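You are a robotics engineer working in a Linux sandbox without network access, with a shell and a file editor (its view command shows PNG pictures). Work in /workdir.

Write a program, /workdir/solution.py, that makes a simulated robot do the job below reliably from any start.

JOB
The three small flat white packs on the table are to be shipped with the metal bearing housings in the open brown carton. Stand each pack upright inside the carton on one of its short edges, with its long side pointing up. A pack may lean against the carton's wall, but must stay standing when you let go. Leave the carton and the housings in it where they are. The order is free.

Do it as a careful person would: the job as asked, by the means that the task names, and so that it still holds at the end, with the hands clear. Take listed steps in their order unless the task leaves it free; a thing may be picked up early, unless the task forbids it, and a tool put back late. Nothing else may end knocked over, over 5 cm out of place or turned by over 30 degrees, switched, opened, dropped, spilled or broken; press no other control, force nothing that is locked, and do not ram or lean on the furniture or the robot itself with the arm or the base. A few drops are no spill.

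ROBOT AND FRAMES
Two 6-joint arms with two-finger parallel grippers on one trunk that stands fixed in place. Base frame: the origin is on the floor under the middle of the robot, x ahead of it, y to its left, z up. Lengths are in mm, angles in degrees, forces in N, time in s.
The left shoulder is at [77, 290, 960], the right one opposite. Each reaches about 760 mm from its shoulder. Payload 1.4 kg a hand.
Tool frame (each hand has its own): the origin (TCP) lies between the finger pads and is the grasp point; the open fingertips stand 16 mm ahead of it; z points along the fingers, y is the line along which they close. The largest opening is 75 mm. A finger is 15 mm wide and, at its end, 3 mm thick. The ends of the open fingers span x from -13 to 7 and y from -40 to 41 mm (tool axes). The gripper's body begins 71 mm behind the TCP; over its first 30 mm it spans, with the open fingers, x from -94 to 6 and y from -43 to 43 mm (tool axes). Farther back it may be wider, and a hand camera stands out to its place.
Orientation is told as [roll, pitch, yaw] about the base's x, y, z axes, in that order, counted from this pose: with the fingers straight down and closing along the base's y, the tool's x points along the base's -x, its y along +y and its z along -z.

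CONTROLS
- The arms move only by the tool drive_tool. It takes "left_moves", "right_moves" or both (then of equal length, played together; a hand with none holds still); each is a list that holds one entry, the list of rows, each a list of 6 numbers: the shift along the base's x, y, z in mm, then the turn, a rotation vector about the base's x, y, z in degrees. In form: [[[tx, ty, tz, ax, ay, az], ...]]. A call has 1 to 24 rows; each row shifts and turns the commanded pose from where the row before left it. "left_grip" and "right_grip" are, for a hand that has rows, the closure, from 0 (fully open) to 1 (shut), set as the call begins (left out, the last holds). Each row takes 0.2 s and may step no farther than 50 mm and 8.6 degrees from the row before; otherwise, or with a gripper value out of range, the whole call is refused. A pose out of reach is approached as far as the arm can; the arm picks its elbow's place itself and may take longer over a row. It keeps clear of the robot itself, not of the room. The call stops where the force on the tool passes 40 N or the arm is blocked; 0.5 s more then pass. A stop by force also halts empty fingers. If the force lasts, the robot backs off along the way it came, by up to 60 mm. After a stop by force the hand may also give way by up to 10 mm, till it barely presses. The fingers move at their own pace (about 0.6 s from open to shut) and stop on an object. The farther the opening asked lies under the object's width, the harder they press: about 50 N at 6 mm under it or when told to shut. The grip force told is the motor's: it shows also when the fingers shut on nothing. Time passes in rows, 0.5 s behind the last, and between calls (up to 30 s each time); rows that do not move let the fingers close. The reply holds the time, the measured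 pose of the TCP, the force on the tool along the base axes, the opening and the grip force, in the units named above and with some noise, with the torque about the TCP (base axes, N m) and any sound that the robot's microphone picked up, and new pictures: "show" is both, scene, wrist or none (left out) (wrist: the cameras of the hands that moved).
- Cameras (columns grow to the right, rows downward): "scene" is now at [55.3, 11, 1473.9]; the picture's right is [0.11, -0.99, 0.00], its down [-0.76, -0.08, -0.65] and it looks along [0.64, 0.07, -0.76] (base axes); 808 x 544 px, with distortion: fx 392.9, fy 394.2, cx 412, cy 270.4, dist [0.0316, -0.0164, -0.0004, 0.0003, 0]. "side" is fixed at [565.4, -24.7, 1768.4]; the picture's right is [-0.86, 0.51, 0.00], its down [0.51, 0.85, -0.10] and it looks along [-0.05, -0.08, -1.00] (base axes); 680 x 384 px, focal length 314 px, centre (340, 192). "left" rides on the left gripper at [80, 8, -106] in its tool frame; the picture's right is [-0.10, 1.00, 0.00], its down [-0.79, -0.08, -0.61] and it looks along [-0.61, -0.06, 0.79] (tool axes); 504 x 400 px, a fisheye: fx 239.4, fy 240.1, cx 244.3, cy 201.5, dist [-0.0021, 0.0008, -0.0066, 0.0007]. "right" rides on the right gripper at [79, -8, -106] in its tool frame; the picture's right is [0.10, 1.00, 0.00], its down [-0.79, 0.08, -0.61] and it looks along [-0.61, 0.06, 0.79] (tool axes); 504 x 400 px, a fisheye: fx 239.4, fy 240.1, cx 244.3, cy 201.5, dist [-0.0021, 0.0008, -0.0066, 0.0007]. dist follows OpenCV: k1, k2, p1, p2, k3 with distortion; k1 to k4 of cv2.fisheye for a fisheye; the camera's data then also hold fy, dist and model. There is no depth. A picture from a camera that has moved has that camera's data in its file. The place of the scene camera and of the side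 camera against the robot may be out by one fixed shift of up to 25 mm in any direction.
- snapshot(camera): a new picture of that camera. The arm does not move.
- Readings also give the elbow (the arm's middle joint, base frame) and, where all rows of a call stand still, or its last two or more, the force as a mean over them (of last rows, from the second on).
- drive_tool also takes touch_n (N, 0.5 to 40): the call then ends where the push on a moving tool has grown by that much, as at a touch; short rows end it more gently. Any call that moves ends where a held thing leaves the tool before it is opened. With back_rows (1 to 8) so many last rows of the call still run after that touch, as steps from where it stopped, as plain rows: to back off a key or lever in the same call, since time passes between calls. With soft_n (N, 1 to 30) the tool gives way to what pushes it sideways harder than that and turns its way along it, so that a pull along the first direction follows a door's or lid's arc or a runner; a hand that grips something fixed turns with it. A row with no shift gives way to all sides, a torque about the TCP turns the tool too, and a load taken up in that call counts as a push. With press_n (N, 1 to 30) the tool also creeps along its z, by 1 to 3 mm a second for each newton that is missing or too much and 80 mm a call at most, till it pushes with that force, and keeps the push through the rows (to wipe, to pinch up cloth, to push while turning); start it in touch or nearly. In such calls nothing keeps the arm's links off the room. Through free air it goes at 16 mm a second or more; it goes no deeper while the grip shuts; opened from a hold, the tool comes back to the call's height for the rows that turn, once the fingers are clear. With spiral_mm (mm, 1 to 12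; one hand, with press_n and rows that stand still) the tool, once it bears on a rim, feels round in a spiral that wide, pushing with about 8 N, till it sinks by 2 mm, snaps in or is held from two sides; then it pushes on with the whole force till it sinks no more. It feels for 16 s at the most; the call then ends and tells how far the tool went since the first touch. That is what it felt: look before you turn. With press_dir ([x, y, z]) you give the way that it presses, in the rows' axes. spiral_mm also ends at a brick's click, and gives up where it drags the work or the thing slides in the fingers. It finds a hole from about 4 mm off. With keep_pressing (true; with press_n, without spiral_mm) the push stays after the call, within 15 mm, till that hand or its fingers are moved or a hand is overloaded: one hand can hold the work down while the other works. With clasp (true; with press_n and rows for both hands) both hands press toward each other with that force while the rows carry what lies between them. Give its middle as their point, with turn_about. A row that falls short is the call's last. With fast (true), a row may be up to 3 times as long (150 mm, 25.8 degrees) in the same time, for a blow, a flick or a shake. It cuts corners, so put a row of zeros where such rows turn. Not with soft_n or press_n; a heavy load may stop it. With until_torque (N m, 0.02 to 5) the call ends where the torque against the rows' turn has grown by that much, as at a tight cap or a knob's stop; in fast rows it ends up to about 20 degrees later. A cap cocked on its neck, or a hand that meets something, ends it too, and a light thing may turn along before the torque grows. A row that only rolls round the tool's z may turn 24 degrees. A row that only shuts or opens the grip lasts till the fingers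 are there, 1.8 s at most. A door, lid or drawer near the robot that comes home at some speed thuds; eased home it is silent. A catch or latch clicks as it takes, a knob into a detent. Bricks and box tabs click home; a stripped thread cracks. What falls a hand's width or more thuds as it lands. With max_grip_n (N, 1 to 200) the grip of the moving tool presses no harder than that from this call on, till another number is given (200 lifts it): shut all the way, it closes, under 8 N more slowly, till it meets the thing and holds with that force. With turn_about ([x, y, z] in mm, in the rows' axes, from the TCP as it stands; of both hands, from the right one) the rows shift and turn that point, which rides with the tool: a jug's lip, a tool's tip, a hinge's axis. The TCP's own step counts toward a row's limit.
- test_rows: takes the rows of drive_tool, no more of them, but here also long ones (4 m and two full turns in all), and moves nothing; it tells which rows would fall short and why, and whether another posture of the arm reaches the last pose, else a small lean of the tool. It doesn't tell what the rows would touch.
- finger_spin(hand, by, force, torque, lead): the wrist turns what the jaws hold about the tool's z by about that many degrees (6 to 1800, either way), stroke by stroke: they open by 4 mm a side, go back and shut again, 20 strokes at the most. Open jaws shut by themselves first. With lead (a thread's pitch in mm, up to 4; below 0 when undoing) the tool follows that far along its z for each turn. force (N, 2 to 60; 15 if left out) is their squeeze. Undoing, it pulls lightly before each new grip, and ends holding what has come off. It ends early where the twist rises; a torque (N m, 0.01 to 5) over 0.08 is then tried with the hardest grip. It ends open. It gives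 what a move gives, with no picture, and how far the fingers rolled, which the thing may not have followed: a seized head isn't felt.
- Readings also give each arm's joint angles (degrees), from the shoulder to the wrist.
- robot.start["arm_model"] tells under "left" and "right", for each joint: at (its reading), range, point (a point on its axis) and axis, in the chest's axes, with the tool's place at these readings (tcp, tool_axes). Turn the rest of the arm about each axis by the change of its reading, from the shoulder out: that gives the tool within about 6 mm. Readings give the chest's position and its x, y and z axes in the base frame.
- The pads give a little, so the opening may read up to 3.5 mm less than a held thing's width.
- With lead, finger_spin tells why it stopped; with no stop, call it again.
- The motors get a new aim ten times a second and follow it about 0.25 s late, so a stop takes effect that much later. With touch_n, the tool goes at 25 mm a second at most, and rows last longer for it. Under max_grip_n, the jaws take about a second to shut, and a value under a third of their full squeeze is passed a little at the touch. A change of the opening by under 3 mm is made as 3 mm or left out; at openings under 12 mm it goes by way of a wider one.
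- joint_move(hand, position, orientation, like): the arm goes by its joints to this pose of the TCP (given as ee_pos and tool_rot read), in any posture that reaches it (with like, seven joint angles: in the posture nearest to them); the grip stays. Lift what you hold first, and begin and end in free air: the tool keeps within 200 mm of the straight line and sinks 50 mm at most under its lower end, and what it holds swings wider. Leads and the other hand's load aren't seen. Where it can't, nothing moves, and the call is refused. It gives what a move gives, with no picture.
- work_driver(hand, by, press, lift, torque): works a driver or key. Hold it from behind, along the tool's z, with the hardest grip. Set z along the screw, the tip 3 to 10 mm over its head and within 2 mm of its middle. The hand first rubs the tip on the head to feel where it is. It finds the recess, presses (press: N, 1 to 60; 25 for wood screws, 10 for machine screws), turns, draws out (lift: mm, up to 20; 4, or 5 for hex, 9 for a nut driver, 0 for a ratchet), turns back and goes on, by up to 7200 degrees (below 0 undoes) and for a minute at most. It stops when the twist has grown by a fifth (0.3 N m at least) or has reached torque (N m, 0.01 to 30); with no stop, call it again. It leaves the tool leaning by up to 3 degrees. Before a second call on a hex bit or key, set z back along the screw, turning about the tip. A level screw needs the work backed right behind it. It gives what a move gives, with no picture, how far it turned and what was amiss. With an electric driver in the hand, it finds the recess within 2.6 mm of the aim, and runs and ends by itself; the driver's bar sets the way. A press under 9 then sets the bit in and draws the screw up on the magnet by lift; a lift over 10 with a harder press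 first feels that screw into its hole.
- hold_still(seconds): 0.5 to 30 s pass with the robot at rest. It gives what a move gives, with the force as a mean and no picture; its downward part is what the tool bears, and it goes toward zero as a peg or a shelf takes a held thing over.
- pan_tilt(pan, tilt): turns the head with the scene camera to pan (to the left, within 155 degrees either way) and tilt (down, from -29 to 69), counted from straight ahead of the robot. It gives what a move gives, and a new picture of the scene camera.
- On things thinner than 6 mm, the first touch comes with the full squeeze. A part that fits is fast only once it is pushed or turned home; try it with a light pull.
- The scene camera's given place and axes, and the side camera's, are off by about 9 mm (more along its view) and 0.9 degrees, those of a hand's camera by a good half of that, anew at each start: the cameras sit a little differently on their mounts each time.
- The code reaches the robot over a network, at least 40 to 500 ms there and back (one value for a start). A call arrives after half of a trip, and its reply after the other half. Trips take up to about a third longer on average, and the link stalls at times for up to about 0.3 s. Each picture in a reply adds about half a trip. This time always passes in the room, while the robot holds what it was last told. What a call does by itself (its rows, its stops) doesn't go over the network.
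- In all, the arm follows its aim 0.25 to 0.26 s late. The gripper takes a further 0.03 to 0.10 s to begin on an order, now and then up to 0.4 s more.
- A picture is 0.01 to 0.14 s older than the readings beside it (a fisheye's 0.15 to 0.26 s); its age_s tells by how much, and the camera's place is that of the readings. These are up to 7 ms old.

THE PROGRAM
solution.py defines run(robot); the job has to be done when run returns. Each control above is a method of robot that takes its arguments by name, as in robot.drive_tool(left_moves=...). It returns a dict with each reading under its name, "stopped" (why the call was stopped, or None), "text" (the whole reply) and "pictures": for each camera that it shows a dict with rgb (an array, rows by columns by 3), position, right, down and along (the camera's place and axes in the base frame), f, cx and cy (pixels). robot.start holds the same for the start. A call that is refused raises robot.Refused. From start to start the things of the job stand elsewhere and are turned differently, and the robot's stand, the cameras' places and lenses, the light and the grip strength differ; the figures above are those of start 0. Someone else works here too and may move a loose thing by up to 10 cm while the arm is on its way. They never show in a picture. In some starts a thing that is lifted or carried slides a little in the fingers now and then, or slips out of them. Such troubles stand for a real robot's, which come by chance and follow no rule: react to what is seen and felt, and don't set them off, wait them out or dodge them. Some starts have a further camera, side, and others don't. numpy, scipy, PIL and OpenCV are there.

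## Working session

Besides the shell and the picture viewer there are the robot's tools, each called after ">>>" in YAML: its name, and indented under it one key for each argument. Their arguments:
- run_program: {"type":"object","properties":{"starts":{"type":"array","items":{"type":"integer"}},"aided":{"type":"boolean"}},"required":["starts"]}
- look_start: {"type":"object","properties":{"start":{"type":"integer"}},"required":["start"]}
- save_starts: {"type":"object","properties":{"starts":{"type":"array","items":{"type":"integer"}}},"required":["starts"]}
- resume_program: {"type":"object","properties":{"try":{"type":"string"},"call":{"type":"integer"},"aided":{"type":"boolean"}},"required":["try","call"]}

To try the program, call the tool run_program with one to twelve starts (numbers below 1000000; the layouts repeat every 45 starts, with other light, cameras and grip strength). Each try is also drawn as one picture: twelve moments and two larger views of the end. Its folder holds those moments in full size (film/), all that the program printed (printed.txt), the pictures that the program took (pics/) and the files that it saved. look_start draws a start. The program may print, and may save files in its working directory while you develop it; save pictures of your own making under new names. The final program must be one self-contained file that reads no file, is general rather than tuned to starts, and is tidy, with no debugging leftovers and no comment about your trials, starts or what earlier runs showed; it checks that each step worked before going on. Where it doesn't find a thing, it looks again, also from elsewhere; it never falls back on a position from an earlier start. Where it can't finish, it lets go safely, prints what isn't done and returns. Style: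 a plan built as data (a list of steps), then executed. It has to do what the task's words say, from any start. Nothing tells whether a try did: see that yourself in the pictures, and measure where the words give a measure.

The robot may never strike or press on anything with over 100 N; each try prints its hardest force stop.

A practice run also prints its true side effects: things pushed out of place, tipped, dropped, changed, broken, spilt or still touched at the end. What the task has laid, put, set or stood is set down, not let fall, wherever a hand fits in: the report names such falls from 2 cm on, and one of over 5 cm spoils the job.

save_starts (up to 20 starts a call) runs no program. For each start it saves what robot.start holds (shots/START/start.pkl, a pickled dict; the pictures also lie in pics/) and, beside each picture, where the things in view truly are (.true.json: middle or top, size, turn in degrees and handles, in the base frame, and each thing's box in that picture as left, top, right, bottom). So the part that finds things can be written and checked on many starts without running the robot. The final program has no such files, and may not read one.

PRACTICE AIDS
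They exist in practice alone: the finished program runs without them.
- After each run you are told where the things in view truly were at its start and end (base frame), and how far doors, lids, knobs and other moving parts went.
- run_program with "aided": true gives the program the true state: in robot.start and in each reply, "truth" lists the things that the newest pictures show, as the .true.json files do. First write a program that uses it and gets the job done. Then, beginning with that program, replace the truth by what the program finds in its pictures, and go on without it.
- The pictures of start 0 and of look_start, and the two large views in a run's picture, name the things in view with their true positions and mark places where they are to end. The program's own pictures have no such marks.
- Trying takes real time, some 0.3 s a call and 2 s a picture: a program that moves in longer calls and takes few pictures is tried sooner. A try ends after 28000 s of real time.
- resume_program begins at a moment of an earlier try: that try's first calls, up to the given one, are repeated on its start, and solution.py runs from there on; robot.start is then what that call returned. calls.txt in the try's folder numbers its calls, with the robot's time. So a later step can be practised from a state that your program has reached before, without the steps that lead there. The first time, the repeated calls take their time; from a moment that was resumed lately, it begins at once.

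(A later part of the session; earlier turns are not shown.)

```bash
cd /workdir && cat lib/i_job.py
```

```text
# ----------------------------------------------------------------------------- the steps of the job

PACKS = 3
IN_HAND, STRAY = PACKS, PACKS + 1        # the numbers of a pack that is held, and of one that has fallen badly
SLACK_GRIP, LIGHT_GRIP, FIRM_GRIP = 2.0, 5.0, 9.0   # N; in the slack one a pack turns easily between the pads
HOME = {hand: shift([260, 450 * side, 1000]) @ DOWN for hand, side in SIDE.items()}


class Job:
    """What is known of the table, and the steps that work on it. A step raises Trouble unless it has worked."""

    def __init__(self, robot):
        self.belief = Belief()
        self.head = Head(robot, self.belief)
        self.arms = {hand: Arm(robot, hand, self.belief) for hand in SIDE}
        self.lying = {}                  # poses of the packs on the table, by number
        self.standing = []               # the slots in which packs have been stood
        self.stray = None                # the pose of a pack that neither lies flat on the table nor stands
        self.leads = []                  # the last places at which a pack was lost, each with the arm that lost it
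        self.sightings = []              # views of the place that is being searched, each with the carton's pose
        self.tries_left = collections.Counter(searching=3, fishing=12)
        self.housings = []
        self.mistakes = []               # what looked like a pack from afar, and not from near
        self.vain_moves = []             # ways in which the stray pack could not be drawn
        self.rolls = []
        self.table = None
        self.press = []                  # blocks that cover the press at the back of the table

    @property
    def carton(self):
        return carton_pose(self.belief)

    def loose_things(self, *but):
        packs = [pack_block(pack) for number, pack in self.lying.items() if number not in but]
        packs += [] if self.stray is None or STRAY in but else [pack_block(self.stray)]
        return packs + [Block(on_table(*middle, 0, 24), 24 * Z, radius) for middle, radius in self.rolls]

    def beside_carton(self, *but):
        return self.loose_things(*but) + self.press

    def blocks(self, *but):
        return self.beside_carton(*but) + ([] if self.table is None else [carton_block(self.carton)])

    def loaded(self):
        """The arm that holds a pack, if any."""
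        return next((arm for arm in self.arms.values() if arm.held is not None), None)

    def upright(self):
        return sum(slot.checked for slot in self.standing)

    def hide_carton(self, view, pack=None):
        """Takes the carton out of a picture; only its opening, if a pack is seen in front of one of its walls."""
        corners = box_corners(CARTON / 2)
        if pack is not None:
            depths = (inv(wall_frame(self.carton, np.arange(4), 0)) @ np.array([pack, view.pose])[:, None])[..., 0, 3]
            corners = corners[1::2] if (depths.max(0) < -WALL).any() else corners
        view.hide(carry(carton_middle(self.carton), filled(corners)), 2)

    # ---- moving about

    def travel(self, arm, goal):
        for _ in range(2):
            arm.way_out = []
            arm.swing(*plan_travel(arm, goal, self.blocks() + [TABLE_BLOCK], self.table))
            if distance(arm.tool(), goal) < 20:
                arm.settle(goal, within=6)
                return
            arm.anchor()
        arm.fail("did not get where it should", goal)

    def back_out(self, arm):
        way, arm.way_out = arm.way_out, []
        if way:
            arm.glide(*way)

    def park(self, arm):
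        self.back_out(arm)
        if arm.held is None and distance(arm.tool(), HOME[arm.hand]) > 60:
            self.travel(arm, HOME[arm.hand])

    def make_way(self, arm):
        self.park(self.arms[OTHER[arm.hand]])

    # ---- looking

    def missing(self):
        """How many packs are neither standing, nor held, nor surely seen on the table."""
        known = [slot for slot in self.standing if slot.found] + [p for p in self.lying.values() if not self.doubts(p)]
        return PACKS - len(known) - bool(self.loaded()) - (self.stray is not None)

    def keep_likeliest(self, cards):
        self.lying = {}
        self.lying = dict(enumerate(sorted(cards, key=self.doubts)[:max(self.missing(), 0)]))

    def note_packs(self, view):
        """Adds the packs that a picture shows on the table."""
        self.hide_carton(view)
        cards = list(self.lying.values())
        for card, _ in find_cards(view):
            if within_reach(place(card)) and all(distance(card, other) > 45 for other in cards):
                cards.append(card)
        self.keep_likeliest(cards)

    def survey(self):
        """Finds the carton, the packs and what else is on the table, with the head turned several ways if need be."""
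        for arm in self.arms.values():
            self.park(arm)
        if self.loaded():
            if not self.loaded().loose:  # a pack that hangs loose is laid down before anything else
                self.belief.loosen("carton", [30, 30, 8])
                self.measure_carton(self.loaded(), 110)
            return
        self.lying, view = {}, None
        for gaze in ((), (0, 55), (-25, 52), (25, 52), (0, 42)):
            picture = self.head.look(*gaze)
            if self.place_carton(picture):
                view = picture
                self.note_packs(view)
                if not self.missing():
                    break
        if view is None:
            raise Trouble("the carton is not to be seen")
        self.rolls = find_rolls(view)
        if not self.standing:
            self.table = Table(view, self.footprints())
            self.press = press_blocks(self.table.front @ shift(PRESS_BACK * X))

    def footprints(self):
        blocks = self.loose_things() + [carton_block(self.carton)]
        return np.vstack([carry(block.pose, box_corners(block.half + block.rounding / 2)) for block in blocks])

    def search_lost(self):
        """Notes where a pack was lost, and looks into the carton at once if it was over that."""
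        self.stray = None
        for arm in self.arms.values():
            self.back_out(arm)
            if arm.lost is not None:
                self.leads, arm.lost = [(arm, arm.lost), *self.leads[:2]], None
                if in_carton(self.carton, self.leads[0][1]) and not self.loaded():
                    self.search_at(*self.leads[0])

    def search(self):
        """Looks with the hands' cameras for the packs that the head has not seen, first where one was lost."""
        def wanted():
            return self.missing() > 0 and not self.loaded() and self.stray is None

        arms = sorted(self.arms.values(), key=lambda arm: -SIDE[arm.hand] * self.carton[1, 3])
        places = [(arm, place(self.carton) + [x, y * SIDE[arm.hand], 0])
                  for x, y in ((0, 0), (-170, 90), (0, 210), (150, 90)) for arm in arms]
        doubted = [(self.arms["left" if pack[1, 3] > 0 else "right"], place(pack))
                   for pack in self.lying.values() if self.doubts(pack)]
        for arm, middle in self.leads[:1] + doubted + self.leads[1:] + places:
            if wanted():
                with contextlib.suppress(Trouble):
                    self.search_at(arm, middle)
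        self.tries_left["searching"] -= wanted()

    def search_at(self, arm, middle):
        """Looks for one more pack, however it lies, in the carton or about a place on the table.

        A fainter likeness is taken up where a pack was put, and the longer the search has been in vain."""
        self.make_way(arm)
        arm.open_to(75)
        self.sightings, tried, least = [], [], 1.6 + 0.6 * self.tries_left["searching"]
        if in_carton(self.carton, middle):
            middle = place(self.carton)
            strip = vector(*np.mgrid[8:50:20, -1:1.1:0.25].reshape(2, -1), 40)
            areas = [(carry(frame, strip * [1, half, 1]), frame[:3, 0])
                     for frame, half in zip(wall_frame(self.carton, np.arange(4), 0), (55, 90, 55, 90))]
        else:
            areas = [(vector(*np.mgrid[-90:91:30, -90:91:30].reshape(2, -1), TABLE + 20) + middle * (X + Y), Z)] * 2
        for points, facing in areas:
            self.look_into_carton(arm, points, tried, facing)
            tried.append(arm.tool())
        pack, score = self.best_stray(middle, 120)
        if any(distance(standing_pose(self.carton, slot), pack) < 35 for slot in self.standing if not slot.found):
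            least -= 1.4
        if score < least - 1.6:
            return
        self.sightings, tried = self.sightings[-1:], []
        inward = np.sign(pack[:3, 2] @ (place(self.carton) - place(pack))) * pack[:3, 2]
        for facing in (Z, inward, -inward):
            self.look_into_carton(arm, carry(pack, box_corners(PACK / 2)), tried, facing)
            tried.append(arm.tool())
        pack, score = self.best_stray(place(pack), 25)
        if score > least:
            self.note_stray(arm, pack)

    def best_stray(self, middle, span):
        """The likeliest pose for a further pack within `span` of a place, in the views taken, and its score."""
        views = [copy.copy(view) for view, _ in self.sightings]
        for view, (_, carton) in zip(views, self.sightings):
            view.pose = self.carton @ inv(carton) @ view.pose
        known = [standing_pose(self.carton, slot, slot.out) for slot in self.standing if slot.found]
        known += [pack for pack in self.lying.values() if not self.doubts(pack)]
        poses = resting_poses(self.carton, middle, span)
        if not in_carton(self.carton, middle):
            clear = np.min([gap(poses, [0 * X], block)[:, 0] for block in self.blocks(*self.lying, STRAY)], axis=0)
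            poses = poses[(clear > 5) & (self.table.margin(poses) > -30)]
        if not len(poses):
            raise Trouble("no pack can lie there")
        return find_stray(views, self.carton, self.housing_places(), known, poses)

    def housing_places(self):
        return self.housings if len(self.housings) else [(x, y) for x in (-62, 0, 62) for y in (-28, 28)]

    def note_stray(self, arm, pack):
        inside = in_carton(self.carton, place(pack))
        stands = inside and as_standing(self.carton, pack)
        cards = [card for card in self.lying.values() if distance(card, pack) > 45]
        if inside:
            self.standing = [slot for slot in self.standing if slot.found]
        if stands:
            wall, along, out = stands
            self.standing.append(types.SimpleNamespace(hand=arm.hand, wall=wall, along=along, out=out, found=True,
                                                       checked=False))
        elif not inside and abs(pack[2, 2]) > 0.96:
            cards.append(on_table(*place(pack)[:2], heading(pack), PACK[2] / 2))
            self.mistakes = [card for card in self.mistakes if distance(card, pack) > 45]
        else:
            self.lying, self.stray, arm.lost = dict(enumerate(cards)), pack, place(pack)
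            return
        self.keep_likeliest(cards)

    def doubts(self, card):
        """How many reasons there are to think that a white patch is no pack."""
        return sum(distance(card, other) < 35 for other in self.mistakes) + (distance(card, self.carton) > 450)

    def place_carton(self, view):
        if "carton" in self.belief.slots and see_carton(self.head, view):
            return True
        carton = find_carton(view)
        if carton is None:
            return False
        known = heading(self.carton) if "carton" in self.belief.slots else 0.0
        yaw = known + (heading(carton) - known + 90) % 180 - 90
        self.belief.start("carton", [*place(carton)[:2], yaw], [30, 30, 5])
        see_carton(self.head, view, 14, 0.7)
        return True

    def measure_carton(self, arm, radius):
        """Measures the carton from two places from which its floor and its whole outline show."""
        points = np.vstack([vector(*np.mgrid[-95:96:19, -55:56:22].reshape(2, -1), PLATE)[::2],
                            box_outline(CARTON * [0.65, 0.65, 1], 1000 * Z, 30.0)[0]])
        seen, tried = 0, []
        while seen < 2 and len(tried) < 5:
            blocks = [carton_block(shift(25 * Z) @ self.carton), *self.press]
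            tried.append(plan_view(arm, self.carton, carry(self.carton, points), blocks, tried))
            self.travel(arm, tried[-1])
            seen += see_carton(arm, arm.look(), 25 if seen else radius, 0.7 if seen or len(tried) > 3 else 0.8) > 0
        if not seen:
            raise Trouble(f"the {arm.hand} hand's camera does not find the carton")

    def orient(self, arm):
        """Learns from the carton how far the arm is from its readings, and where the housings lie."""
        self.make_way(arm)
        arm.forget()
        arm.knows_tips = see_fingertips(arm)
        self.measure_carton(arm, 70)
        arm.oriented = True
        if not len(self.housings):
            floor = carry(self.carton, vector(*np.mgrid[-95:96:19, -55:56:22].reshape(2, -1), PLATE))
            self.housings = find_housings(self.look_into_carton(arm, floor), self.carton)

    def look_into_carton(self, arm, points, away_from=(), facing=Z):
        self.travel(arm, plan_view(arm, self.carton, points, self.blocks(), away_from, facing))
        return self.add_sighting(arm)

    def add_sighting(self, arm):
        view = arm.look()
        self.sight_carton(arm, view)
        self.sightings.append((view, self.carton))
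        return view

    def sight_carton(self, arm, view):
        """Measures the carton, searching farther and farther for it, and tells whether it is seen."""
        if see_carton(arm, view) or see_carton(arm, view, 20, 0.7):
            return True
        self.belief.loosen("carton", [15, 15, 4])
        return see_carton(arm, view, 50, 0.7) > 0

    def mistake(self, arm, number, how, pose=None):
        """Ends a step on a pack that does not seem to lie as it was thought to."""
        self.mistakes.append(self.lying[number])
        arm.fail(how, pose)

    def miss(self, arm, number, how, pose=None):
        """Ends a grip that has gone amiss. After two in a row, the arm has to be oriented anew."""
        arm.misses += 1
        arm.oriented = arm.misses < 2
        self.mistake(arm, number, how, pose)

    def sight_pack(self, arm, number, radius):
        """Measures a lying pack from the hand's camera; it has to be within `radius` of where it is expected."""
        view = arm.look()
        self.hide_carton(view, self.lying[number])
        if not see_pack(arm, view, radius):
            self.mistake(arm, number, "does not see the pack where it was")
        self.lying[number] = pack_pose(self.belief)
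        return self.lying[number]

    def approach(self, arm, number, hover):
        """Goes to a pose over a pack, and measures the pack and, if need be, the fingertips."""
        self.travel(arm, hover)
        self.belief.start("pack", [*place(self.lying[number])[:2], heading(self.lying[number])], [12, 12, 6])
        pack = self.sight_pack(arm, number, 110)
        arm.knows_tips = arm.knows_tips or see_fingertips(arm)
        return pack

    def sight_held(self, arm):
        """Measures the carton and, if it hangs in view, the pack in the fingers."""
        view = arm.look()
        if swing_of(arm.held) < 20:
            held = see_held(arm, view)
            arm.held = arm.held if held is None else held
            arm.loose = held is None or place(inv(held) @ PAD)[0] < 3 - PACK[0] / 2
            if arm.loose:
                raise Trouble("the pack does not hang in the fingers as it should")
        if not self.sight_carton(arm, view):
            arm.fail("does not see the carton where it was")

    def line_up(self, arm, pose_of):
        """Goes to a pose that depends on where the carton and the held pack are, and measures both from there."""
        for _ in range(3):
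            self.travel(arm, pose_of())
            self.sight_held(arm)
            if distance(arm.tool(), pose_of()) < 12:
                return
        arm.fail("cannot line up with the carton")

    def check(self, slot):
        """Makes sure that a pack stands upright in its slot, from up to three places."""
        arm, slot.found, slot.checked = self.arms[slot.hand], False, False
        arm.lost, self.sightings, tried = place(self.carton), [], []
        self.make_way(arm)
        arm.open_to(75)
        arm.look()
        for _ in range(3):
            pack = standing_pose(self.carton, slot)
            self.look_into_carton(arm, carry(pack, box_corners([15, 30, 8]) + [-20, 0, 0]), tried, pack[:3, 2])
            tried.append(arm.tool())
            seen = see_standing(self.sightings[-2:], slot)
            if seen:
                break
        else:
            pack, score = max((self.best_stray(place(pack), span) for span in (25, 70)), key=lambda found: found[1])
            seen = score > 2.5 and as_standing(self.carton, pack)
        if not seen:
            raise Trouble("no pack is seen standing where it was put")
        slot.wall, slot.along, slot.out = seen
        slot.found, slot.checked, arm.lost = True, True, None

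    # ---- handling

    def drag(self, taker, number):
        """Draws a pack over the table to where an arm can grip it."""
        plan = plan_drag(taker, self.pressers(taker), self.lying[number], self.blocks(number), self.table)
        if not plan:
            raise Trouble("there is no way to draw the pack nearer")
        arm = plan.arm
        self.make_way(arm)
        arm.open_to(75)
        expected = self.lying[number]
        pack = self.approach(arm, number, drag_way(arm, expected, plan.path, plan.press)[0])
        if distance(pack, expected) > 30:
            raise Trouble("the pack has been moved")
        arm.open_to(0)
        path = plan.path + np.outer(DRAG_SHARES, place(expected) - place(pack))
        way = drag_way(arm, pack, path, plan.press)
        arm.way_out = [way[0]]
        for up in (22, 3):
            arm.glide(shift(up * Z) @ way[1])
            arm.settle(shift(up * Z) @ way[1], 2)
        depth = np.clip(0.6 * plan.press.tilt - 2, 12, 27)
        pressing = shift(-depth * (Z + 0.6 * way[1][:3, 2] * [1, 1, 0])) @ way[1:-1]
        arm.glide(pressing[0], pace=0.1)
        arm.way_out = [way[-1]]
        arm.glide(*pressing[1:], pace=0.14)
        self.lying[number] = shift(path[-1]) @ pack
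        self.back_out(arm)
        arm.open_to(75)
        self.belief.start("pack", [*place(self.lying[number])[:2], heading(pack)], [12, 12, 6])
        self.sight_pack(arm, number, 45)

    def pressers(self, taker):
        return taker, self.arms[OTHER[taker.hand]]

    def grip(self, arm, number):
        """Takes a pack across its width, near one end, and lifts it."""
        self.make_way(arm)
        arm.open_to(75)
        for attempt in range(4):
            plan = plan_grip(arm, self.lying[number], self.blocks(number))
            if not plan:
                self.mistake(arm, number, "has no way to grip the pack")
            hover = grip_way(self.lying[number], plan)[0]
            if attempt and row_share(step_between(arm.tool(), hover)) < 1.0:
                break
            self.approach(arm, number, hover)
        arm.way_out = [hover]
        arm.open_to(TAKE)
        for stage in (1, 2):
            pose = grip_way(self.lying[number], plan)[stage]
            arm.glide(pose)
            arm.settle(pose, 3)
            self.sight_pack(arm, number, 20)
        pack = self.lying[number]
        pose = grip_way(pack, plan)[-1]
        arm.glide(shift(1.5 * Z) @ pose, pace=0.25)
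        if arm.settle(pose) > 9:
            self.miss(arm, number, "does not get down to the pack", pose)
        arm.squeeze = LIGHT_GRIP
        arm.drive([], rest=8, grip=1)
        if not arm.grips(np.eye(4)):
            arm.open_to(TAKE)
            self.miss(arm, number, "missed the pack")
        held = inv(arm.tool()) @ pack @ turn(Z, plan.end)
        arm.held, arm.squeeze = put(held_at(swing_of(held)), np.eye(4), shift(place(held) * [1, 0, 1])), FIRM_GRIP
        arm.loose, arm.misses = False, 0
        del self.lying[number]
        arm.way_out = [shift(30 * Z) @ pose]
        self.back_out(arm)

    def lay_down(self, arm, taker, number):
        """Lays the held pack on the table where an arm can grip it well."""
        plan = plan_handover(arm, taker, self.blocks(), self.table)
        if not plan:
            raise Trouble("there is no place to lay the pack down")
        way = lay_way(arm.held, plan.pack)
        self.travel(arm, way[0])
        arm.way_out, arm.squeeze = way[:1], SLACK_GRIP
        arm.glide(*way[1:], pace=0.25)
        if arm.settle(way[-1], 2) > 10 and place(arm.tool())[2] - place(way[-1])[2] > 18:
            arm.fail("cannot get the pack down to the table")
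        arm.open_to(75)
        self.lying[number] = plan.pack
        arm.way_out = way_to(way[-1])[2::-1]
        self.back_out(arm)

    def pivot(self, arm, swing):
        """Turns the held pack between the pads, against the carton's outside, till it hangs as the slot needs."""
        for aim in (swing - 4, swing - 10, swing - 14, None):
            if swing_of(arm.held) < swing + 3:
                return
            if aim is None:
                arm.fail("cannot turn the pack between its pads")
            plan = plan_pivot(arm, self.carton, arm.held, aim, self.beside_carton(), self.table)
            if not plan:
                raise Trouble("there is no place to turn the pack upright")
            self.line_up(arm, lambda: pivot_way(self.carton, arm.held, aim, plan)[-1])
            way = pivot_way(self.carton, arm.held, aim, plan)
            self.travel(arm, way[0])
            arm.way_out, arm.squeeze = way[-2:], SLACK_GRIP
            for poses in (way[1:3], way[3:5], way[5:7]):
                arm.glide(*poses, pace=0.4)
                arm.settle(poses[-1], 3)
            arm.held, arm.squeeze = swung(arm.held, swing_of(arm.held) - aim), FIRM_GRIP
            self.back_out(arm)
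            self.sight_held(arm)

    def lower(self, arm, slot):
        """Lets the pack down along the wall into the gap beside the housings, and lets go once it is down."""
        self.line_up(arm, lambda: slot_way(arm, self.carton, slot, arm.held)[0])
        if swing_of(arm.held) > slot_swing(slot) + 5:
            raise Trouble("the pack has turned in the fingers")
        way = slot_way(arm, self.carton, slot, arm.held)
        arm.settle(way[0], 3)
        arm.way_out = way[2::-1]
        arm.glide(*way[1:4], pace=0.4)
        if arm.settle(way[3], 2) > 12 or place(arm.tool())[2] - place(way[3])[2] > 7:
            arm.fail("is held up on its way into the carton")
        see_carton(arm, arm.look())
        arm.held, arm.squeeze = swung(arm.held, min(swing_of(arm.held) - slot_swing(slot), 0)), LIGHT_GRIP
        way = slot_way(arm, self.carton, slot, arm.held)
        arm.way_out = way[3::-1]
        for pose, leeway in zip(way[4:7] + [shift(-Z) @ way[7]], (6, 6, 6, 11)):
            arm.glide(pose, pace=0.2)
            arm.settle(pose, 1.5, 2)
            if place(arm.tool())[2] - place(pose)[2] > leeway:
                arm.fail("cannot get the pack down to the carton's floor")
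        arm.open_to(LET_GO)
        slot.out, slot.found, slot.checked = 4.0, True, False
        self.standing.append(slot)
        arm.way_out = [way[1], way[0]]
        arm.glide(way[8], pace=0.15)
        self.back_out(arm)

    def walls_at(self, pack):
        return walls_of(self.carton) if in_carton(self.carton, place(pack)) else [carton_block(self.carton)]

    def around_stray(self):
        """The height at which a stray pack is in free air, and what a hand has to keep off below that."""
        blocks = self.beside_carton(STRAY) + [TABLE_BLOCK] + self.walls_at(self.stray)
        if not in_carton(self.carton, place(self.stray)):
            return self.stray[2, 3] + 75, blocks
        standing = [pack_block(pack) for pack in self.standing_poses()]
        return RIM + 30, blocks + standing + housing_blocks(self.carton, self.housing_places())

    def fishing_plan(self, arm, move=0 * X):
        """How an arm can grip the stray pack, once that has been drawn along by `move`."""
        top, blocks = self.around_stray()
        plan = plan_fishing(arm, shift(move) @ self.stray, top, blocks, self.walls_at(self.stray))
        if plan:
            plan.way = fishing_way(arm, self.stray, top, plan)
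        return plan

    def fish(self, arm):
        """Grips a stray pack and lifts it clear."""
        self.make_way(arm)
        arm.open_to(75)
        self.travel(arm, self.fishing_plan(arm).way[0])
        self.add_sighting(arm)
        self.stray = self.best_stray(place(self.stray), 6)[0]
        plan = self.fishing_plan(arm)
        if not plan:
            arm.fail("has no way to grip the fallen pack")
        self.travel(arm, plan.way[0])
        arm.open_to(plan.opening)
        for start, end in ((0, 3), (3, 6), (6, 7)):
            arm.way_out = plan.way[start::-1]
            arm.glide(*plan.way[start + 1:end + 1], pace=0.25)
            if arm.settle(plan.way[end], 1.5) > 7:
                arm.fail("does not get down to the fallen pack", plan.way[end])
        arm.squeeze = FIRM_GRIP
        arm.drive([], rest=8, grip=1)
        plan.twist = plan.lean = 0
        held = inv(fishing_grip(plan)) @ turn(X, plan.face % 180)
        if not arm.grips(held):
            arm.open_to(plan.opening)
            arm.fail("missed the fallen pack")
        self.stray, arm.lost, arm.held, arm.loose = None, None, held, True
        self.keep_likeliest(list(self.lying.values()))
        self.back_out(arm)

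    def nudge(self, arm, way):
        """Draws a stray pack that cannot be gripped into the open."""
        self.make_way(arm)
        self.travel(arm, way[0])
        arm.open_to(0)
        arm.way_out = way[2::-1]
        arm.glide(*way[1:4], pace=0.3)
        if arm.settle(way[3], 2) > 8:
            arm.fail("does not get down to the fallen pack", way[3])
        arm.way_out = way[6:]
        arm.glide(*shift(-14 * Z) @ way[4:6], pace=0.1)
        self.back_out(arm)
        middle, self.stray = place(self.stray), None
        self.search_at(arm, middle)
        stuck = self.stray is not None and distance(self.stray, shift(middle)) < 8
        self.vain_moves = self.vain_moves + [unit(place(way[5]) - place(way[4]))] if stuck else []

    def confirm_slot(self, slot):
        if not slots_fit(self.arms, self.carton, choices(**{name: [value] for name, value in vars(slot).items()
                                                             if name != "cost"}), self.standing_poses()).all():
            raise Trouble("a pack stands too near the place that was meant for the next one")

    def standing_poses(self):
        return [standing_pose(self.carton, slot, slot.out) for slot in self.standing]
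```

```bash
cd /workdir && cat lib/e_arm.py lib/j_run.py
```

```text
# ----------------------------------------------------------------------------- the arms and the head

STICTION = np.array([0.24, 0.5, 0.36, 0.34, 0.36, 0.3])   # degrees by which a joint stays behind its command
LEAST_ELBOW = 31.0                       # the elbow's reading is kept above this, well short of the stretched arm


class Trouble(Exception):
    """A step did not go as it should."""


def row_share(step):
    """How many full rows a step takes."""
    return max(np.linalg.norm(step[:3]) / 48, np.linalg.norm(step[3:]) / 8.3)


class Arm:
    """Moves one hand. Poses are true ones, save for `read` and `aim`, which are in the motors' terms."""

    def __init__(self, robot, hand, belief):
        self.robot, self.hand, self.belief = robot, hand, belief
        self.take(robot.start)
        self.aim = self.read
        self.held = None                 # the held pack's pose in the tool's frame
        self.flipped = False             # whether the pack in work lay card down
        self.loose = False               # whether the held pack has to be laid down and gripped anew
        self.lost = None                 # where a pack was last known to be, if it is unclear how it lies
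        self.squeeze = 200.0             # the hardest that the fingers may press
        self.way_out = []                # poses that lead back into free air
        self.setbacks = []               # tool poses at which a step has failed
        self.view = View(robot.start["pictures"][hand])
        self.lens = inv(self.read) @ self.view.pose
        self.errors = [(hand, name) for name in ("offsets", "gains", "wobble", "mount")]
        self.forget()

    def forget(self):
        """Drops what has been learnt of the errors of the arm and its camera."""
        self.oriented = self.knows_tips = False
        self.misses = 0                  # grips in a row that have gone amiss
        for name, spread in zip(self.errors, ([2.5] * 6, [0.015] * 6, WOBBLE, [4, 4, 8, 0.5, 0.5, 0.5])):
            self.belief.start(name, 0.0, spread)

    def take(self, reply):
        self.read = shift(reply[self.hand + "_ee_pos"])
        self.read[:3, :3] = Rotation.from_euler("xyz", reply[self.hand + "_tool_rot"], degrees=True).as_matrix()
        self.read = self.read @ DOWN
        self.opening = reply[self.hand + "_gripper_width"]
        self.reply = reply

    def fail(self, how, pose=None):
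        """Notes the pose as one to keep away from, and ends the step."""
        self.setbacks.append(self.tool() if pose is None else pose)
        raise Trouble(f"the {self.hand} hand {how}")

    def angles(self, pose):
        return joints(self.hand, pose)

    def joint_errors(self, q, state=None):
        offsets, gains = (self.belief.of(name, state) for name in self.errors[:2])
        return offsets + gains * (q - MID_POSTURE)

    def reach(self, poses):
        """By how many degrees the joints stay within their limits."""
        q = self.angles(poses)
        q = q - self.joint_errors(q) * (q[..., 2:3] > FOREARM_BEND + 1)
        return np.minimum(q - LIMITS[0], LIMITS[1] - q).min(-1)

    def tool(self, state=None):
        """Where the tool truly is."""
        q = self.angles(self.read)
        told, true = tool_pose(self.hand, [q, q + self.joint_errors(q, state)])
        return stepped(true @ inv(told) @ self.read, self.belief.of(self.errors[2], state))

    def mount(self, state=None):
        """The camera's pose in the tool's frame."""
        return self.lens @ stepped(np.eye(4), self.belief.of(self.errors[3], state))

    def camera(self, state=None):
        return self.tool(state) @ self.mount(state)

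    def angles_for(self, pose):
        """The joints' readings at which the tool is truly at a pose.

        To reach one that is a little too far, the tool leans outward about its tip or the foot of its pack."""
        pose = stepped(pose, -self.belief.of(self.errors[2]))
        tip = np.eye(4) if self.held is None else self.held @ HEEL
        q = self.angles(put(turn(leaning_axis(self.hand, pose), np.arange(0, 10, 0.1)) @ pose, tip, pose @ tip))
        q = q - self.joint_errors(q - self.joint_errors(q))
        q = q[np.minimum(q[:, 2], LEAST_ELBOW).argmax()]
        return q + max(LEAST_ELBOW - q[2], 0) * np.array([0, -0.49, 1, -0.51, 0, 0])

    def rows_to(self, aim, pace):
        """Rows from the commanded pose to another. A nearly stretched arm strays unless its elbow turns slowly."""
        step, shares = step_between(self.aim, aim), np.linspace(0, 1, 41)
        elbow = self.angles(np.array([stepped(self.aim, share * step) for share in shares]))[:, 2]
        haste = abs(np.diff(elbow)) / (1.5 + np.maximum(elbow[1:] - LEAST_ELBOW, 0) / 4)
        spent = np.r_[0, np.cumsum(np.maximum(haste, row_share(step) / pace / 40) + 1e-9)]
        ends = np.interp(np.linspace(0, spent[-1], math.ceil(spent[-1]) + 1), spent, shares)
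        return np.outer(np.diff(ends), step).tolist()

    def drive(self, aims, pace=1.0, rest=1, grip=None):
        """Leads the commanded pose through `aims`."""
        rows = []
        for aim in aims:
            rows += self.rows_to(aim, pace)
            self.aim = aim
        rows += [[0.0] * 6] * rest
        options = {"max_grip_n": self.squeeze} | ({} if grip is None else {self.hand + "_grip": grip})
        for i in range(0, len(rows), 24):
            before = self.read
            try:
                reply = self.robot.drive_tool(**{self.hand + "_moves": [rows[i:i + 24]]}, **options)
            except self.robot.Refused as refusal:
                self.anchor()
                self.fail(f"was refused a move: {refusal}")
            self.take(reply)
            self.belief.fade(self.errors[2], math.exp(-row_share(step_between(before, self.read)) / 5), WOBBLE)
            cut_short = reply["stopped"] or "out of reach" in reply["text"]
            slipped = self.held is not None and ("left the tool" in reply["text"] or not self.grips(self.held))
            if cut_short or slipped:
                self.anchor()
            if slipped:
                self.held, self.lost = None, place(self.tool() @ self.held)
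                raise Trouble("the pack slipped out of the fingers")
            if reply["stopped"]:
                self.fail(f"was stopped: {reply['stopped']}")
            if cut_short:
                return

    def grips(self, held):
        """Whether the fingers stand as wide as a pack that has this pose in the tool's frame."""
        return abs(self.opening - abs(held[1, :3]) @ PACK) < 5

    def anchor(self):
        """Sets the commanded pose to the present one."""
        self.aim = self.read
        position, orientation, like = (self.reply[self.hand + key] for key in ("_ee_pos", "_tool_rot", "_joint angles"))
        with contextlib.suppress(self.robot.Refused):
            self.take(self.robot.joint_move(hand=self.hand, position=position, orientation=orientation, like=like))

    def glide(self, *poses, pace=0.5):
        """Goes straight through the poses, with each joint's command leading it by what it sticks."""
        q = self.angles(self.read)
        lead, aims = self.angles(self.aim) - q, []
        for goal in map(self.angles_for, poses):
            way = np.sign(goal - q) * (abs(goal - q) > 0.04)
            lead = np.where(way == 0, lead, way * np.clip(way * lead, STICTION, 3 * STICTION))
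            aims.append(tool_pose(self.hand, goal + lead))
            q = goal
        self.drive(aims, pace)

    def swing(self, *poses):
        """Goes through the poses with all joints turning evenly in between."""
        aims, last, pace = [], self.aim, 1.0 if self.held is None else 0.7
        for goal in map(self.angles_for, poses):
            start = self.angles(last)
            way = tool_pose(self.hand, np.linspace(start, goal + STICTION * np.sign(goal - start), 120))
            for pose, following in zip(way[:-1], way[1:]):
                if row_share(step_between(last, following)) > 0.98 * pace:
                    aims.append(pose)
                    last = pose
            last = way[-1]
            aims += [last, last]
        self.drive(aims, rest=0)

    def settle(self, pose, within=1.3, tries=3):
        """Corrects the tool's pose, and tells how far off it stays."""
        for _ in range(tries):
            step = step_between(self.tool(), pose)
            if max(np.linalg.norm(step[:3]), np.linalg.norm(step[3:])) < within:
                break
            self.glide(stepped(self.tool(), 0.85 * step))
        return distance(self.tool(), pose)

    def open_to(self, opening):
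        self.held, self.squeeze = None, 200.0
        if abs(opening - self.opening) > 2:
            self.drive([], rest=4, grip=1 - opening / 75)

    def look(self):
        self.view = View(self.robot.snapshot(camera=self.hand)["pictures"][self.hand])
        self.view.pose = self.camera()
        hide_gripper(self.view, self.tool(), self.opening)
        return self.view


class Head:
    """The scene camera, with the error of its given pose."""

    def __init__(self, robot, belief):
        self.robot, self.belief, self.errors, self.held = robot, belief, ["head"], None
        belief.start("head", 0.0, [15.0] * 3 + [0.8] * 3)
        self.told = View(robot.start["pictures"]["scene"]).pose

    def camera(self, state=None):
        return stepped(self.told, self.belief.of("head", state))

    def look(self, pan=None, tilt=None):
        reply = self.robot.snapshot(camera="scene") if pan is None else self.robot.pan_tilt(pan=pan, tilt=tilt)
        view = View(reply["pictures"]["scene"])
        self.told = view.pose
        view.pose = self.camera()
        return view


# ----------------------------------------------------------------------------- the plan

Step = collections.namedtuple("Step", "what action arguments")
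HANDOVER, NO_WAY = 22.0, 100.0           # costs
ROUNDS = 20


def grip_step(job, arm, number):
    return Step(f"grip the pack with the {arm.hand} hand", job.grip, (arm, number))


def handover_steps(job, giver, taker, number):
    return [Step(f"lay the pack down for the {taker.hand} hand", job.lay_down, (giver, taker, number)),
            grip_step(job, taker, number)]


def check_step(job, slot):
    return Step("check that the pack stands", job.check, (slot,))


def routes(job, number, gone):
    """For each hand, what it costs to get a pack well into it once the packs `gone` are away, and the steps."""
    if number == IN_HAND:
        arm = job.loaded()
        found = {hand: (HANDOVER, handover_steps(job, arm, taker, number)) for hand, taker in job.arms.items()}
        if not arm.loose and (swing_of(arm.held) < 0
                              or plan_pivot(arm, job.carton, arm.held, -20, job.beside_carton(), job.table)):
            found[arm.hand] = (0.0, [])
        return found
    found, pack, blocks = {hand: [] for hand in SIDE}, job.lying[number], job.blocks(number, *gone)
    for hand, arm in job.arms.items():
        grip, steps = plan_grip(arm, pack, blocks), [grip_step(job, arm, number)]
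        cost = grip.cost if grip else NO_WAY
        drag = cost > 9 and plan_drag(arm, job.pressers(arm), pack, blocks, job.table)
        if drag and drag.cost < cost:
            cost, grip, steps = drag.cost, drag.grip, [Step("draw the pack nearer", job.drag, (arm, number))] + steps
        for taker in job.arms.values():
            if taker is arm and grip and grip.tilt >= LEAST_TILT:
                found[hand].append((cost, steps))
            else:
                found[taker.hand].append((cost + HANDOVER * (taker is not arm),
                                          steps + handover_steps(job, arm, taker, number)))
    return {hand: min(ways, key=lambda way: way[0]) for hand, ways in found.items()}


def open_slots(job):
    """The places at which either hand can still stand a pack; tight ones cost more."""
    slots = find_slots(job.arms["left"], job.carton, job.press) + find_slots(job.arms["right"], job.carton, job.press)
    slots.cost = slots.cost + (20 - slot_gap(slots, job.housings)) ** 2 + 2 * (slots.wall % 2 == 0)
    packs = job.standing_poses() + ([] if job.stray is None else [job.stray])
    return slots[slots_fit(job.arms, job.carton, slots, packs).all(0)]


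def plan_looking(job):
    survey = Step("survey the table", job.survey, ())
    orient = [Step(f"orient the {hand} arm", job.orient, (arm,)) for hand, arm in job.arms.items() if not arm.oriented]
    return [Step("look for a pack that was lost over the carton", job.search_lost, ()), survey, *orient,
            *([survey] if orient else []), Step("look for hidden packs", job.search, ())]


def stray_moves(job):
    """Moves that may bring the stray pack to where it can be gripped, the most promising first.

    A pack that leans on a housing with its foot in the gap is not drawn farther that way, as it would wedge."""
    def cost_after(move):
        plans = [job.fishing_plan(arm, move) for arm in job.arms.values()]
        return (min((plan.cost for plan in plans if plan), default=NO_WAY) + np.linalg.norm(move) / 15
                + NO_WAY * sum(vain @ unit(move) > 0.8 for vain in job.vain_moves)
                + distance(shift(move) @ pack, job.carton) / (20 if in_carton(job.carton, place(pack)) else -20))

    pack, flat = job.stray, lies_flat(job.stray)
    first, lean = unit(pack[:3, 0 if flat else 2] * (X + Y)), -pack[:3, 2] * pack[2, 2] * (pack[2, 3] < TABLE + 34)
    moves = [length * carry(turn(Z, angle), [first])[0]
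             for angle in range(0, 360, 45 if flat else 90) for length in ((28, 55) if flat else (28,))]
    walls = job.walls_at(pack)
    least = min(pack_room(pack, walls), 0) - 3
    moves = [move for move in moves if lean @ unit(move) < 0.25
             and pack_room(shift(np.outer((0.3, 0.6, 1), move)) @ pack, walls).min() > least]
    return sorted(moves, key=cost_after)[:4]


def righting_moves(job):
    """Moves that tip the stray pack upright, or far enough to settle so, if it leans off a wall with its foot there."""
    leaning = in_carton(job.carton, place(job.stray)) and as_standing(job.carton, job.stray, 40)
    if not leaning or job.vain_moves:
        return []
    wall, _, out = leaning
    return [(left - out) * wall_frame(job.carton, wall, 0)[:3, 0] for left in (-3, 3, 7, 10) if out > left + 3]


def nudge_steps(job, what, moves):
    """The step for the first of the moves that a hand can make with the stray pack."""
    top, blocks = job.around_stray()
    for move in moves:
        nudges = [(plan, arm) for arm in job.arms.values() if (plan := plan_nudge(arm, job.stray, move, top, blocks))]
        if nudges:
            plan, arm = min(nudges, key=lambda nudge: nudge[0].cost)
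            return [Step(what, job.nudge, (arm, nudge_way(job.stray, move, top, plan)))]
    return []


def plan_recovery(job):
    """The step that rights a pack which has fallen badly, picks it up, or draws it to where it can be picked up.

    One that only leans a little, out of the fingers' reach, is left standing."""
    if job.stray is None or job.loaded() or job.tries_left["fishing"] <= 0:
        return []
    job.tries_left["fishing"] -= 1
    righting = nudge_steps(job, "tip the leaning pack upright", righting_moves(job))
    if righting:
        return righting
    grips = [(plan.cost, hand) for hand, arm in job.arms.items() if (plan := job.fishing_plan(arm))]
    fishing = [Step("pick up the fallen pack", job.fish, (job.arms[hand],)) for _, hand in sorted(grips)[:1]]
    if grips and min(grips)[0] < HANDOVER:
        return fishing
    if in_carton(job.carton, place(job.stray)) and as_standing(job.carton, job.stray, 24):
        return []
    return nudge_steps(job, "draw the fallen pack into the open", stray_moves(job)) or fishing


def plan_packing(job):
    """The steps that stand the packs which are left, in the order and at the places that are easiest."""
    first = (IN_HAND,) if job.loaded() else ()
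    if not first and not job.lying:
        return [check_step(job, slot) for slot in job.standing]
    route = functools.cache(lambda number, gone: routes(job, number, gone))
    orders = {order: [route(number, frozenset(order[:n])) for n, number in enumerate(order)]
              for order in (first + rest for rest in itertools.permutations(job.lying))}
    slots = open_slots(job)
    order, slots = assign(slots, slots_fit(job.arms, job.carton, slots, standing_pose(job.carton, slots)),
                          {order: [[way[hand][0] for hand in SIDE] for way in ways] for order, ways in orders.items()})
    if not order:
        raise Trouble("there is no place left in the carton that a hand can reach")
    plan = []
    for way, slot in zip(orders[order], slots):
        arm = job.arms[slot.hand]
        plan += [Step("confirm that the next place is free", job.confirm_slot, (slot,)), *way[slot.hand][1],
                 Step("turn the pack upright", job.pivot, (arm, slot_swing(slot))),
                 Step("stand the pack in the carton", job.lower, (arm, slot)), check_step(job, slot)]
    return plan + [check_step(job, slot) for slot in job.standing + slots[:-1]]


def plan_closing(job):
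    """Lays down a pack that is still held, and takes both hands clear."""
    arm = job.loaded()
    plan = [Step("back out", job.back_out, (arm,)), Step("lay the pack down", job.lay_down, (arm, arm, IN_HAND))]
    return (plan if arm else []) + [Step(f"park the {hand} arm", job.park, (arm,)) for hand, arm in job.arms.items()]


def execute(plan):
    for step in plan:
        print(step.what)
        step.action(*step.arguments)


def attempt(job, *planners):
    """Makes and executes the plans in turn, and tells whether all their steps have worked."""
    try:
        for planner in planners:
            execute(planner(job))
    except (Trouble, ValueError, IndexError, cv2.error) as trouble:
        print("trouble:", trouble)
        return False
    return True


def run(robot):
    job = Job(robot)
    for _ in range(ROUNDS):
        worked = attempt(job, plan_looking, *[plan_recovery] * 3, plan_packing)
        if worked and (job.upright() >= PACKS or min(job.tries_left.values()) <= 0):
            break
    for _ in range(3):
        if attempt(job, plan_closing):
            break
    if job.upright() < PACKS:
        print(f"not done: {PACKS - job.upright()} of the {PACKS} packs not seen standing upright in the carton")
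```

```bash
cd /workdir && sed -n 60,135p runs/067_start354/log.txt | cut -c1-220; sed -n 115,135p runs/067_start354/calls.txt | cut -c1-260
```

```text
  [36] carton 0.95  [498.6 143.2  83.3]
  [37] carton 0.93  [499.4 142.9  83.2]
  [38] carton 0.96  [499.7 142.5  83.2]
  stray 6.9 n4 tilt 6 up 86  est(c) [  81.1 -154.6   10.4] true-est [ 1.5 -0.5 -2.4] tilt 0
#88 t193.1 grip the pack with the left hand left 1
  [39] pack 1  [548.1 327.2  93.1] est(c) [189.3 -25.9   8. ] true-est [ 1.5 -2.1  0. ] tilt 0
  [40] pack 1  [546.8 327.6  93.2] est(c) [189.7 -24.3   8. ] true-est [ 1.1 -3.7  0. ] tilt 0
  [41] pack 1  [548.2 326.8  93.1] est(c) [189.1 -25.8   8. ] true-est [ 1.7 -2.2  0. ] tilt 0
#104 t241.3 turn the pack upright left -13
   plan_pivot cost=6.4 wall=3.0 along=0.0 tip=0.0 tilt=0.0 extra=0.0
  [42] carton 0.92  [499.8 142.3  83.2] swing 50.0 pinch [-19.2   0.    4.5] est(c) [  0.1  83.  171. ] true-est [ 0.1 -2.4 -2. ] tilt 25 (was 50; )
    DRIFT #112 settle [-12.2   2.6 -10.3] q3 82.3
    DRIFT #113 settle [-13.    0.6 -10.4] q3 83.1
    DRIFT #114 pivot [-19.4   3.5 -14.1] q3 94.6
    DRIFT #115 settle [-21.9   0.9 -13.5] q3 94.8
  [43] carton 0.94  [499.6 142.3  83.2] swing -17.5 pinch [-28.   0.   6.] est(c) [  2.1 105.3 157.7] true-est [-0.6 -2.3  0.3] tilt 92 (was -17; 1.58)
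#117 t263.4 stand the pack in the carton left cost=0.4 wall=3.0 along=48.0 tip=0.0 lean=10.0 rest=3.0 drop=0.0 arch=0.0 slope=0.0 inward=28.0 hand=left
trouble: the left hand did not get where it should
#121 t272.9 survey the table
  [44] carton 0.86 (110, 0.8) [499.7 144.3  83.1] swing -17.5 pinch [-28.   0.   6.] est(c) [103.2  42.5 222.3] true-est [ 0.9 -3.6 -3.3] tilt 83
  [45] carton 0.90 (25, 0.7) [500.1 143.1  83.4] swing -17.5 pinch [-28.   0.   6.] est(c) [  7.4  68.  265.3] true-est [-1.1 -3.7 -4.3] tilt 83
#125 t279.7 turn the pack upright left -13
#125 t279.7 stand the pack in the carton left cost=0.4 wall=3.0 along=48.0 tip=0.0 lean=10.0 rest=3.0 drop=0.0 arch=0.0 slope=0.0 inward=28.0 hand=left
trouble: the left hand did not get where it should
#129 t298.4 survey the table
  [46] carton 0.00 (110, 0.8) [500.1 143.1  83.4] swing -17.5 pinch [-28.   0.   6.] est(c) [103.9  44.2 223.7] true-est [-0.2 -3.2 -4.7] tilt 83
  [47] carton 0.96 (110, 0.8) [500.8 141.1  83.6] swing -17.5 pinch [-28.   0.   6.] est(c) [  7.4  66.2 263.6] true-est [-1.9 -4.1 -4.6] tilt 83
  [48] carton 0.92 (25, 0.7) [500.7 140.9  83.3] swing -17.5 pinch [-28.   0.   6.] est(c) [-65.9  -2.2 224.2] true-est [-1.  -2.9 -5.2] tilt 89
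#135 t309.3 turn the pack upright left -13
#135 t309.3 stand the pack in the carton left cost=0.4 wall=3.0 along=48.0 tip=0.0 lean=10.0 rest=3.0 drop=0.0 arch=0.0 slope=0.0 inward=28.0 hand=left
trouble: the left hand did not get where it should
#139 t327.5 survey the table
  [49] carton 0.00 (110, 0.8) [500.7 140.9  83.3] swing -17.5 pinch [-28.   0.   6.] est(c) [104.8  43.7 222.8] true-est [-2.9 -4.  -4.8] tilt 83
  [50] carton 1.00 (110, 0.8) [500.3 141.6  83.4] swing -17.5 pinch [-28.   0.   6.] est(c) [  0.2  37.1 225.6] true-est [-1.2 -4.  -4.6] tilt 83
  [51] carton 0.89 (25, 0.7) [498.3 144.2  83.3] swing -17.5 pinch [-28.   0.   6.] est(c) [ 72.5 141.1 228.5] true-est [ 2.7  1.1 -3.5] tilt 105
#146 t344.0 turn the pack upright left -13
#146 t344.0 stand the pack in the carton left cost=0.4 wall=3.0 along=48.0 tip=0.0 lean=10.0 rest=3.0 drop=0.0 arch=0.0 slope=0.0 inward=28.0 hand=left
    travel #151 n3 off [25.6 -5.8 -7.6] F [7.4, -2.4, -0.4] w 49.6 q 32
  [52] carton 0.89  [500.1 142.6  83.1] swing -15.1 pinch [-31.4   0.    6.2] est(c) [ 46.4  -3.7 146.3] true-est [-0.4 -1.7 -2.3] tilt 97 (was -18; 1.64)
trouble: the left hand did not get where it should
#156 t373.8 survey the table
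  [53] carton 0.87 (110, 0.8) [500.9 144.8  83.1] swing -15.1 pinch [-31.4   0.    6.2] est(c) [101.7  44.6 219.7] true-est [ 1.2 -4.8 -1.7] tilt 81
  [54] carton 0.95 (25, 0.7) [501.7 144.2  83.4] swing -15.1 pinch [-31.4   0.    6.2] est(c) [  7.4  64.9 260.8] true-est [-0.7 -4.7 -3.8] tilt 80
#161 t382.0 turn the pack upright left -13
#161 t382.0 stand the pack in the carton left cost=0.4 wall=3.0 along=48.0 tip=0.0 lean=10.0 rest=3.0 drop=0.0 arch=0.0 slope=0.0 inward=28.0 hand=left
    travel #165 n3 off [31.4 -7.4  6.5] F [-7.7, 1.1, -6.0] w 49.4 q 30
trouble: the pack does not hang in the fingers as it should
#166 t399.7 survey the table
#166 t399.7 lay the pack down for the left hand left left 3
   plan_handover cost=0.0 pack=[580. 360. 758.]
    DRIFT #169 lay_down [ 13.2 -14.6  22.3] q3 70.9
    DRIFT #170 settle [ 12.9 -14.8  22.1] q3 70.9
#172 t425.7 grip the pack with the left hand left 3
  [56] pack 1  [580.7 356.  -60.6] est(c) [219.5 -54.3   8. ] true-est [ 5.2 -2.8  0. ] tilt 0
  [57] pack 1  [580.5 355.9 -60.6] est(c) [219.3 -54.1   8. ] true-est [ 5.3 -3.   0. ] tilt 0
  [58] pack 1  [580.7 356.  -60.6] est(c) [219.4 -54.3   8. ] true-est [ 5.2 -2.8  0. ] tilt 0
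#185 t441.6 turn the pack upright left -13
   plan_pivot cost=4.3 wall=3.0 along=0.0 tip=0.0 tilt=0.0 extra=0.0
  [59] carton 0.89  [501.3 143.5  83.5] swing 46.1 pinch [-20.4   0.    1.5] est(c) [  0.9  83.  174.9] true-est [ 0.3 -2.2 -1.9] tilt 28 (was 46; )
    pivot #192 n3 off [-7.2  1.1 -0.3] F [-2.4, 1.3, -1.5] w 49.8 q 89
    DRIFT #197 pivot [-17.2   3.7 -11.3] q3 94.9
    DRIFT #198 settle [-18.    1.4 -11.9] q3 95.3
    DRIFT #199 settle [-18.1   1.9 -12. ] q3 95.2
    DRIFT #200 settle [-19.5   1.8 -12.3] q3 95.1
  [60] carton 0.89  [501.2 143.   83.4] swing -14.5 pinch [-22.8   0.    4. ] est(c) [  2.2 105.6 163.3] true-est [ 0.1 -1.5  0.7] tilt 88 (was -17; 1.55)
#202 t466.1 stand the pack in the carton left cost=0.4 wall=3.0 along=48.0 tip=0.0 lean=10.0 rest=3.0 drop=0.0 arch=0.0 slope=0.0 inward=28.0 hand=left
    travel #206 n3 off [15.8 -3.9  4.7] F [6.7, -2.2, 0.7] w 49.8 q 35
  [61] carton 0.93  [501.1 142.7  83.4] swing -13.9 pinch [-23.6   0.    3.4] est(c) [ 45.8   5.5 164.9] true-est [-0.2  0.1  0.1] tilt 98 (was -15; 1.68)
    travel #211 n3 off [11.7 -3.3 -3.5] F [0.7, -1.2, -1.5] w 49.8 q 37
  [62] carton 0.91  [501.2 142.5  83.3] swing -13.6 pinch [-23.6   0.6   3.4] est(c) [ 45.6  13.2 157.4] true-est [ 0.2 -0.5  0.6] tilt 100 (was -14; 1.63)
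    travel #216 n3 off [19.7 -4.4  5.2] F [-3.9, 0.9, -4.3] w 49.8 q 35
  [63] carton 0.94  [501.3 142.5  83.3] swing -14.2 pinch [-24.   0.   3.] est(c) [ 46.2   3.6 166. ] true-est [-0.1 -1.   1. ] tilt 97 (was -14; 1.69)
trouble: the left hand cannot line up with the carton
#217 t483.3 survey the table
  [64] carton 0.87 (110, 0.8) [502.7 144.3  83.1] swing -14.2 pinch [-24.   0.   3.] est(c) [100.3  42.1 228.6] true-est [ 2.5 -1.2  3.4] tilt 82
  [65] carton 0.94 (25, 0.7) [502.6 143.2  83.3] swing -14.2 pinch [-24.   0.   3.] est(c) [  6.8  63.  267.7] true-est [ 0.6 -0.6 -2.7] tilt 82
115 261.9 s drive_tool
116 263.4 s drive_tool
117 263.6 s snapshot
118 267.9 s drive_tool
119 268.8 s joint_move
120 271.9 s drive_tool
121 272.9 s joint_move
122 276.8 s drive_tool
123 276.9 s snapshot
124 279.7 s drive_tool
125 279.9 s snapshot
126 293.2 s drive_tool
127 294.1 s joint_move
128 297.5 s drive_tool
129 298.4 s joint_move
130 302.4 s drive_tool
131 302.5 s snapshot
132 305.4 s drive_tool
133 305.5 s snapshot
134 309.3 s drive_tool
135 309.4 s snapshot
```

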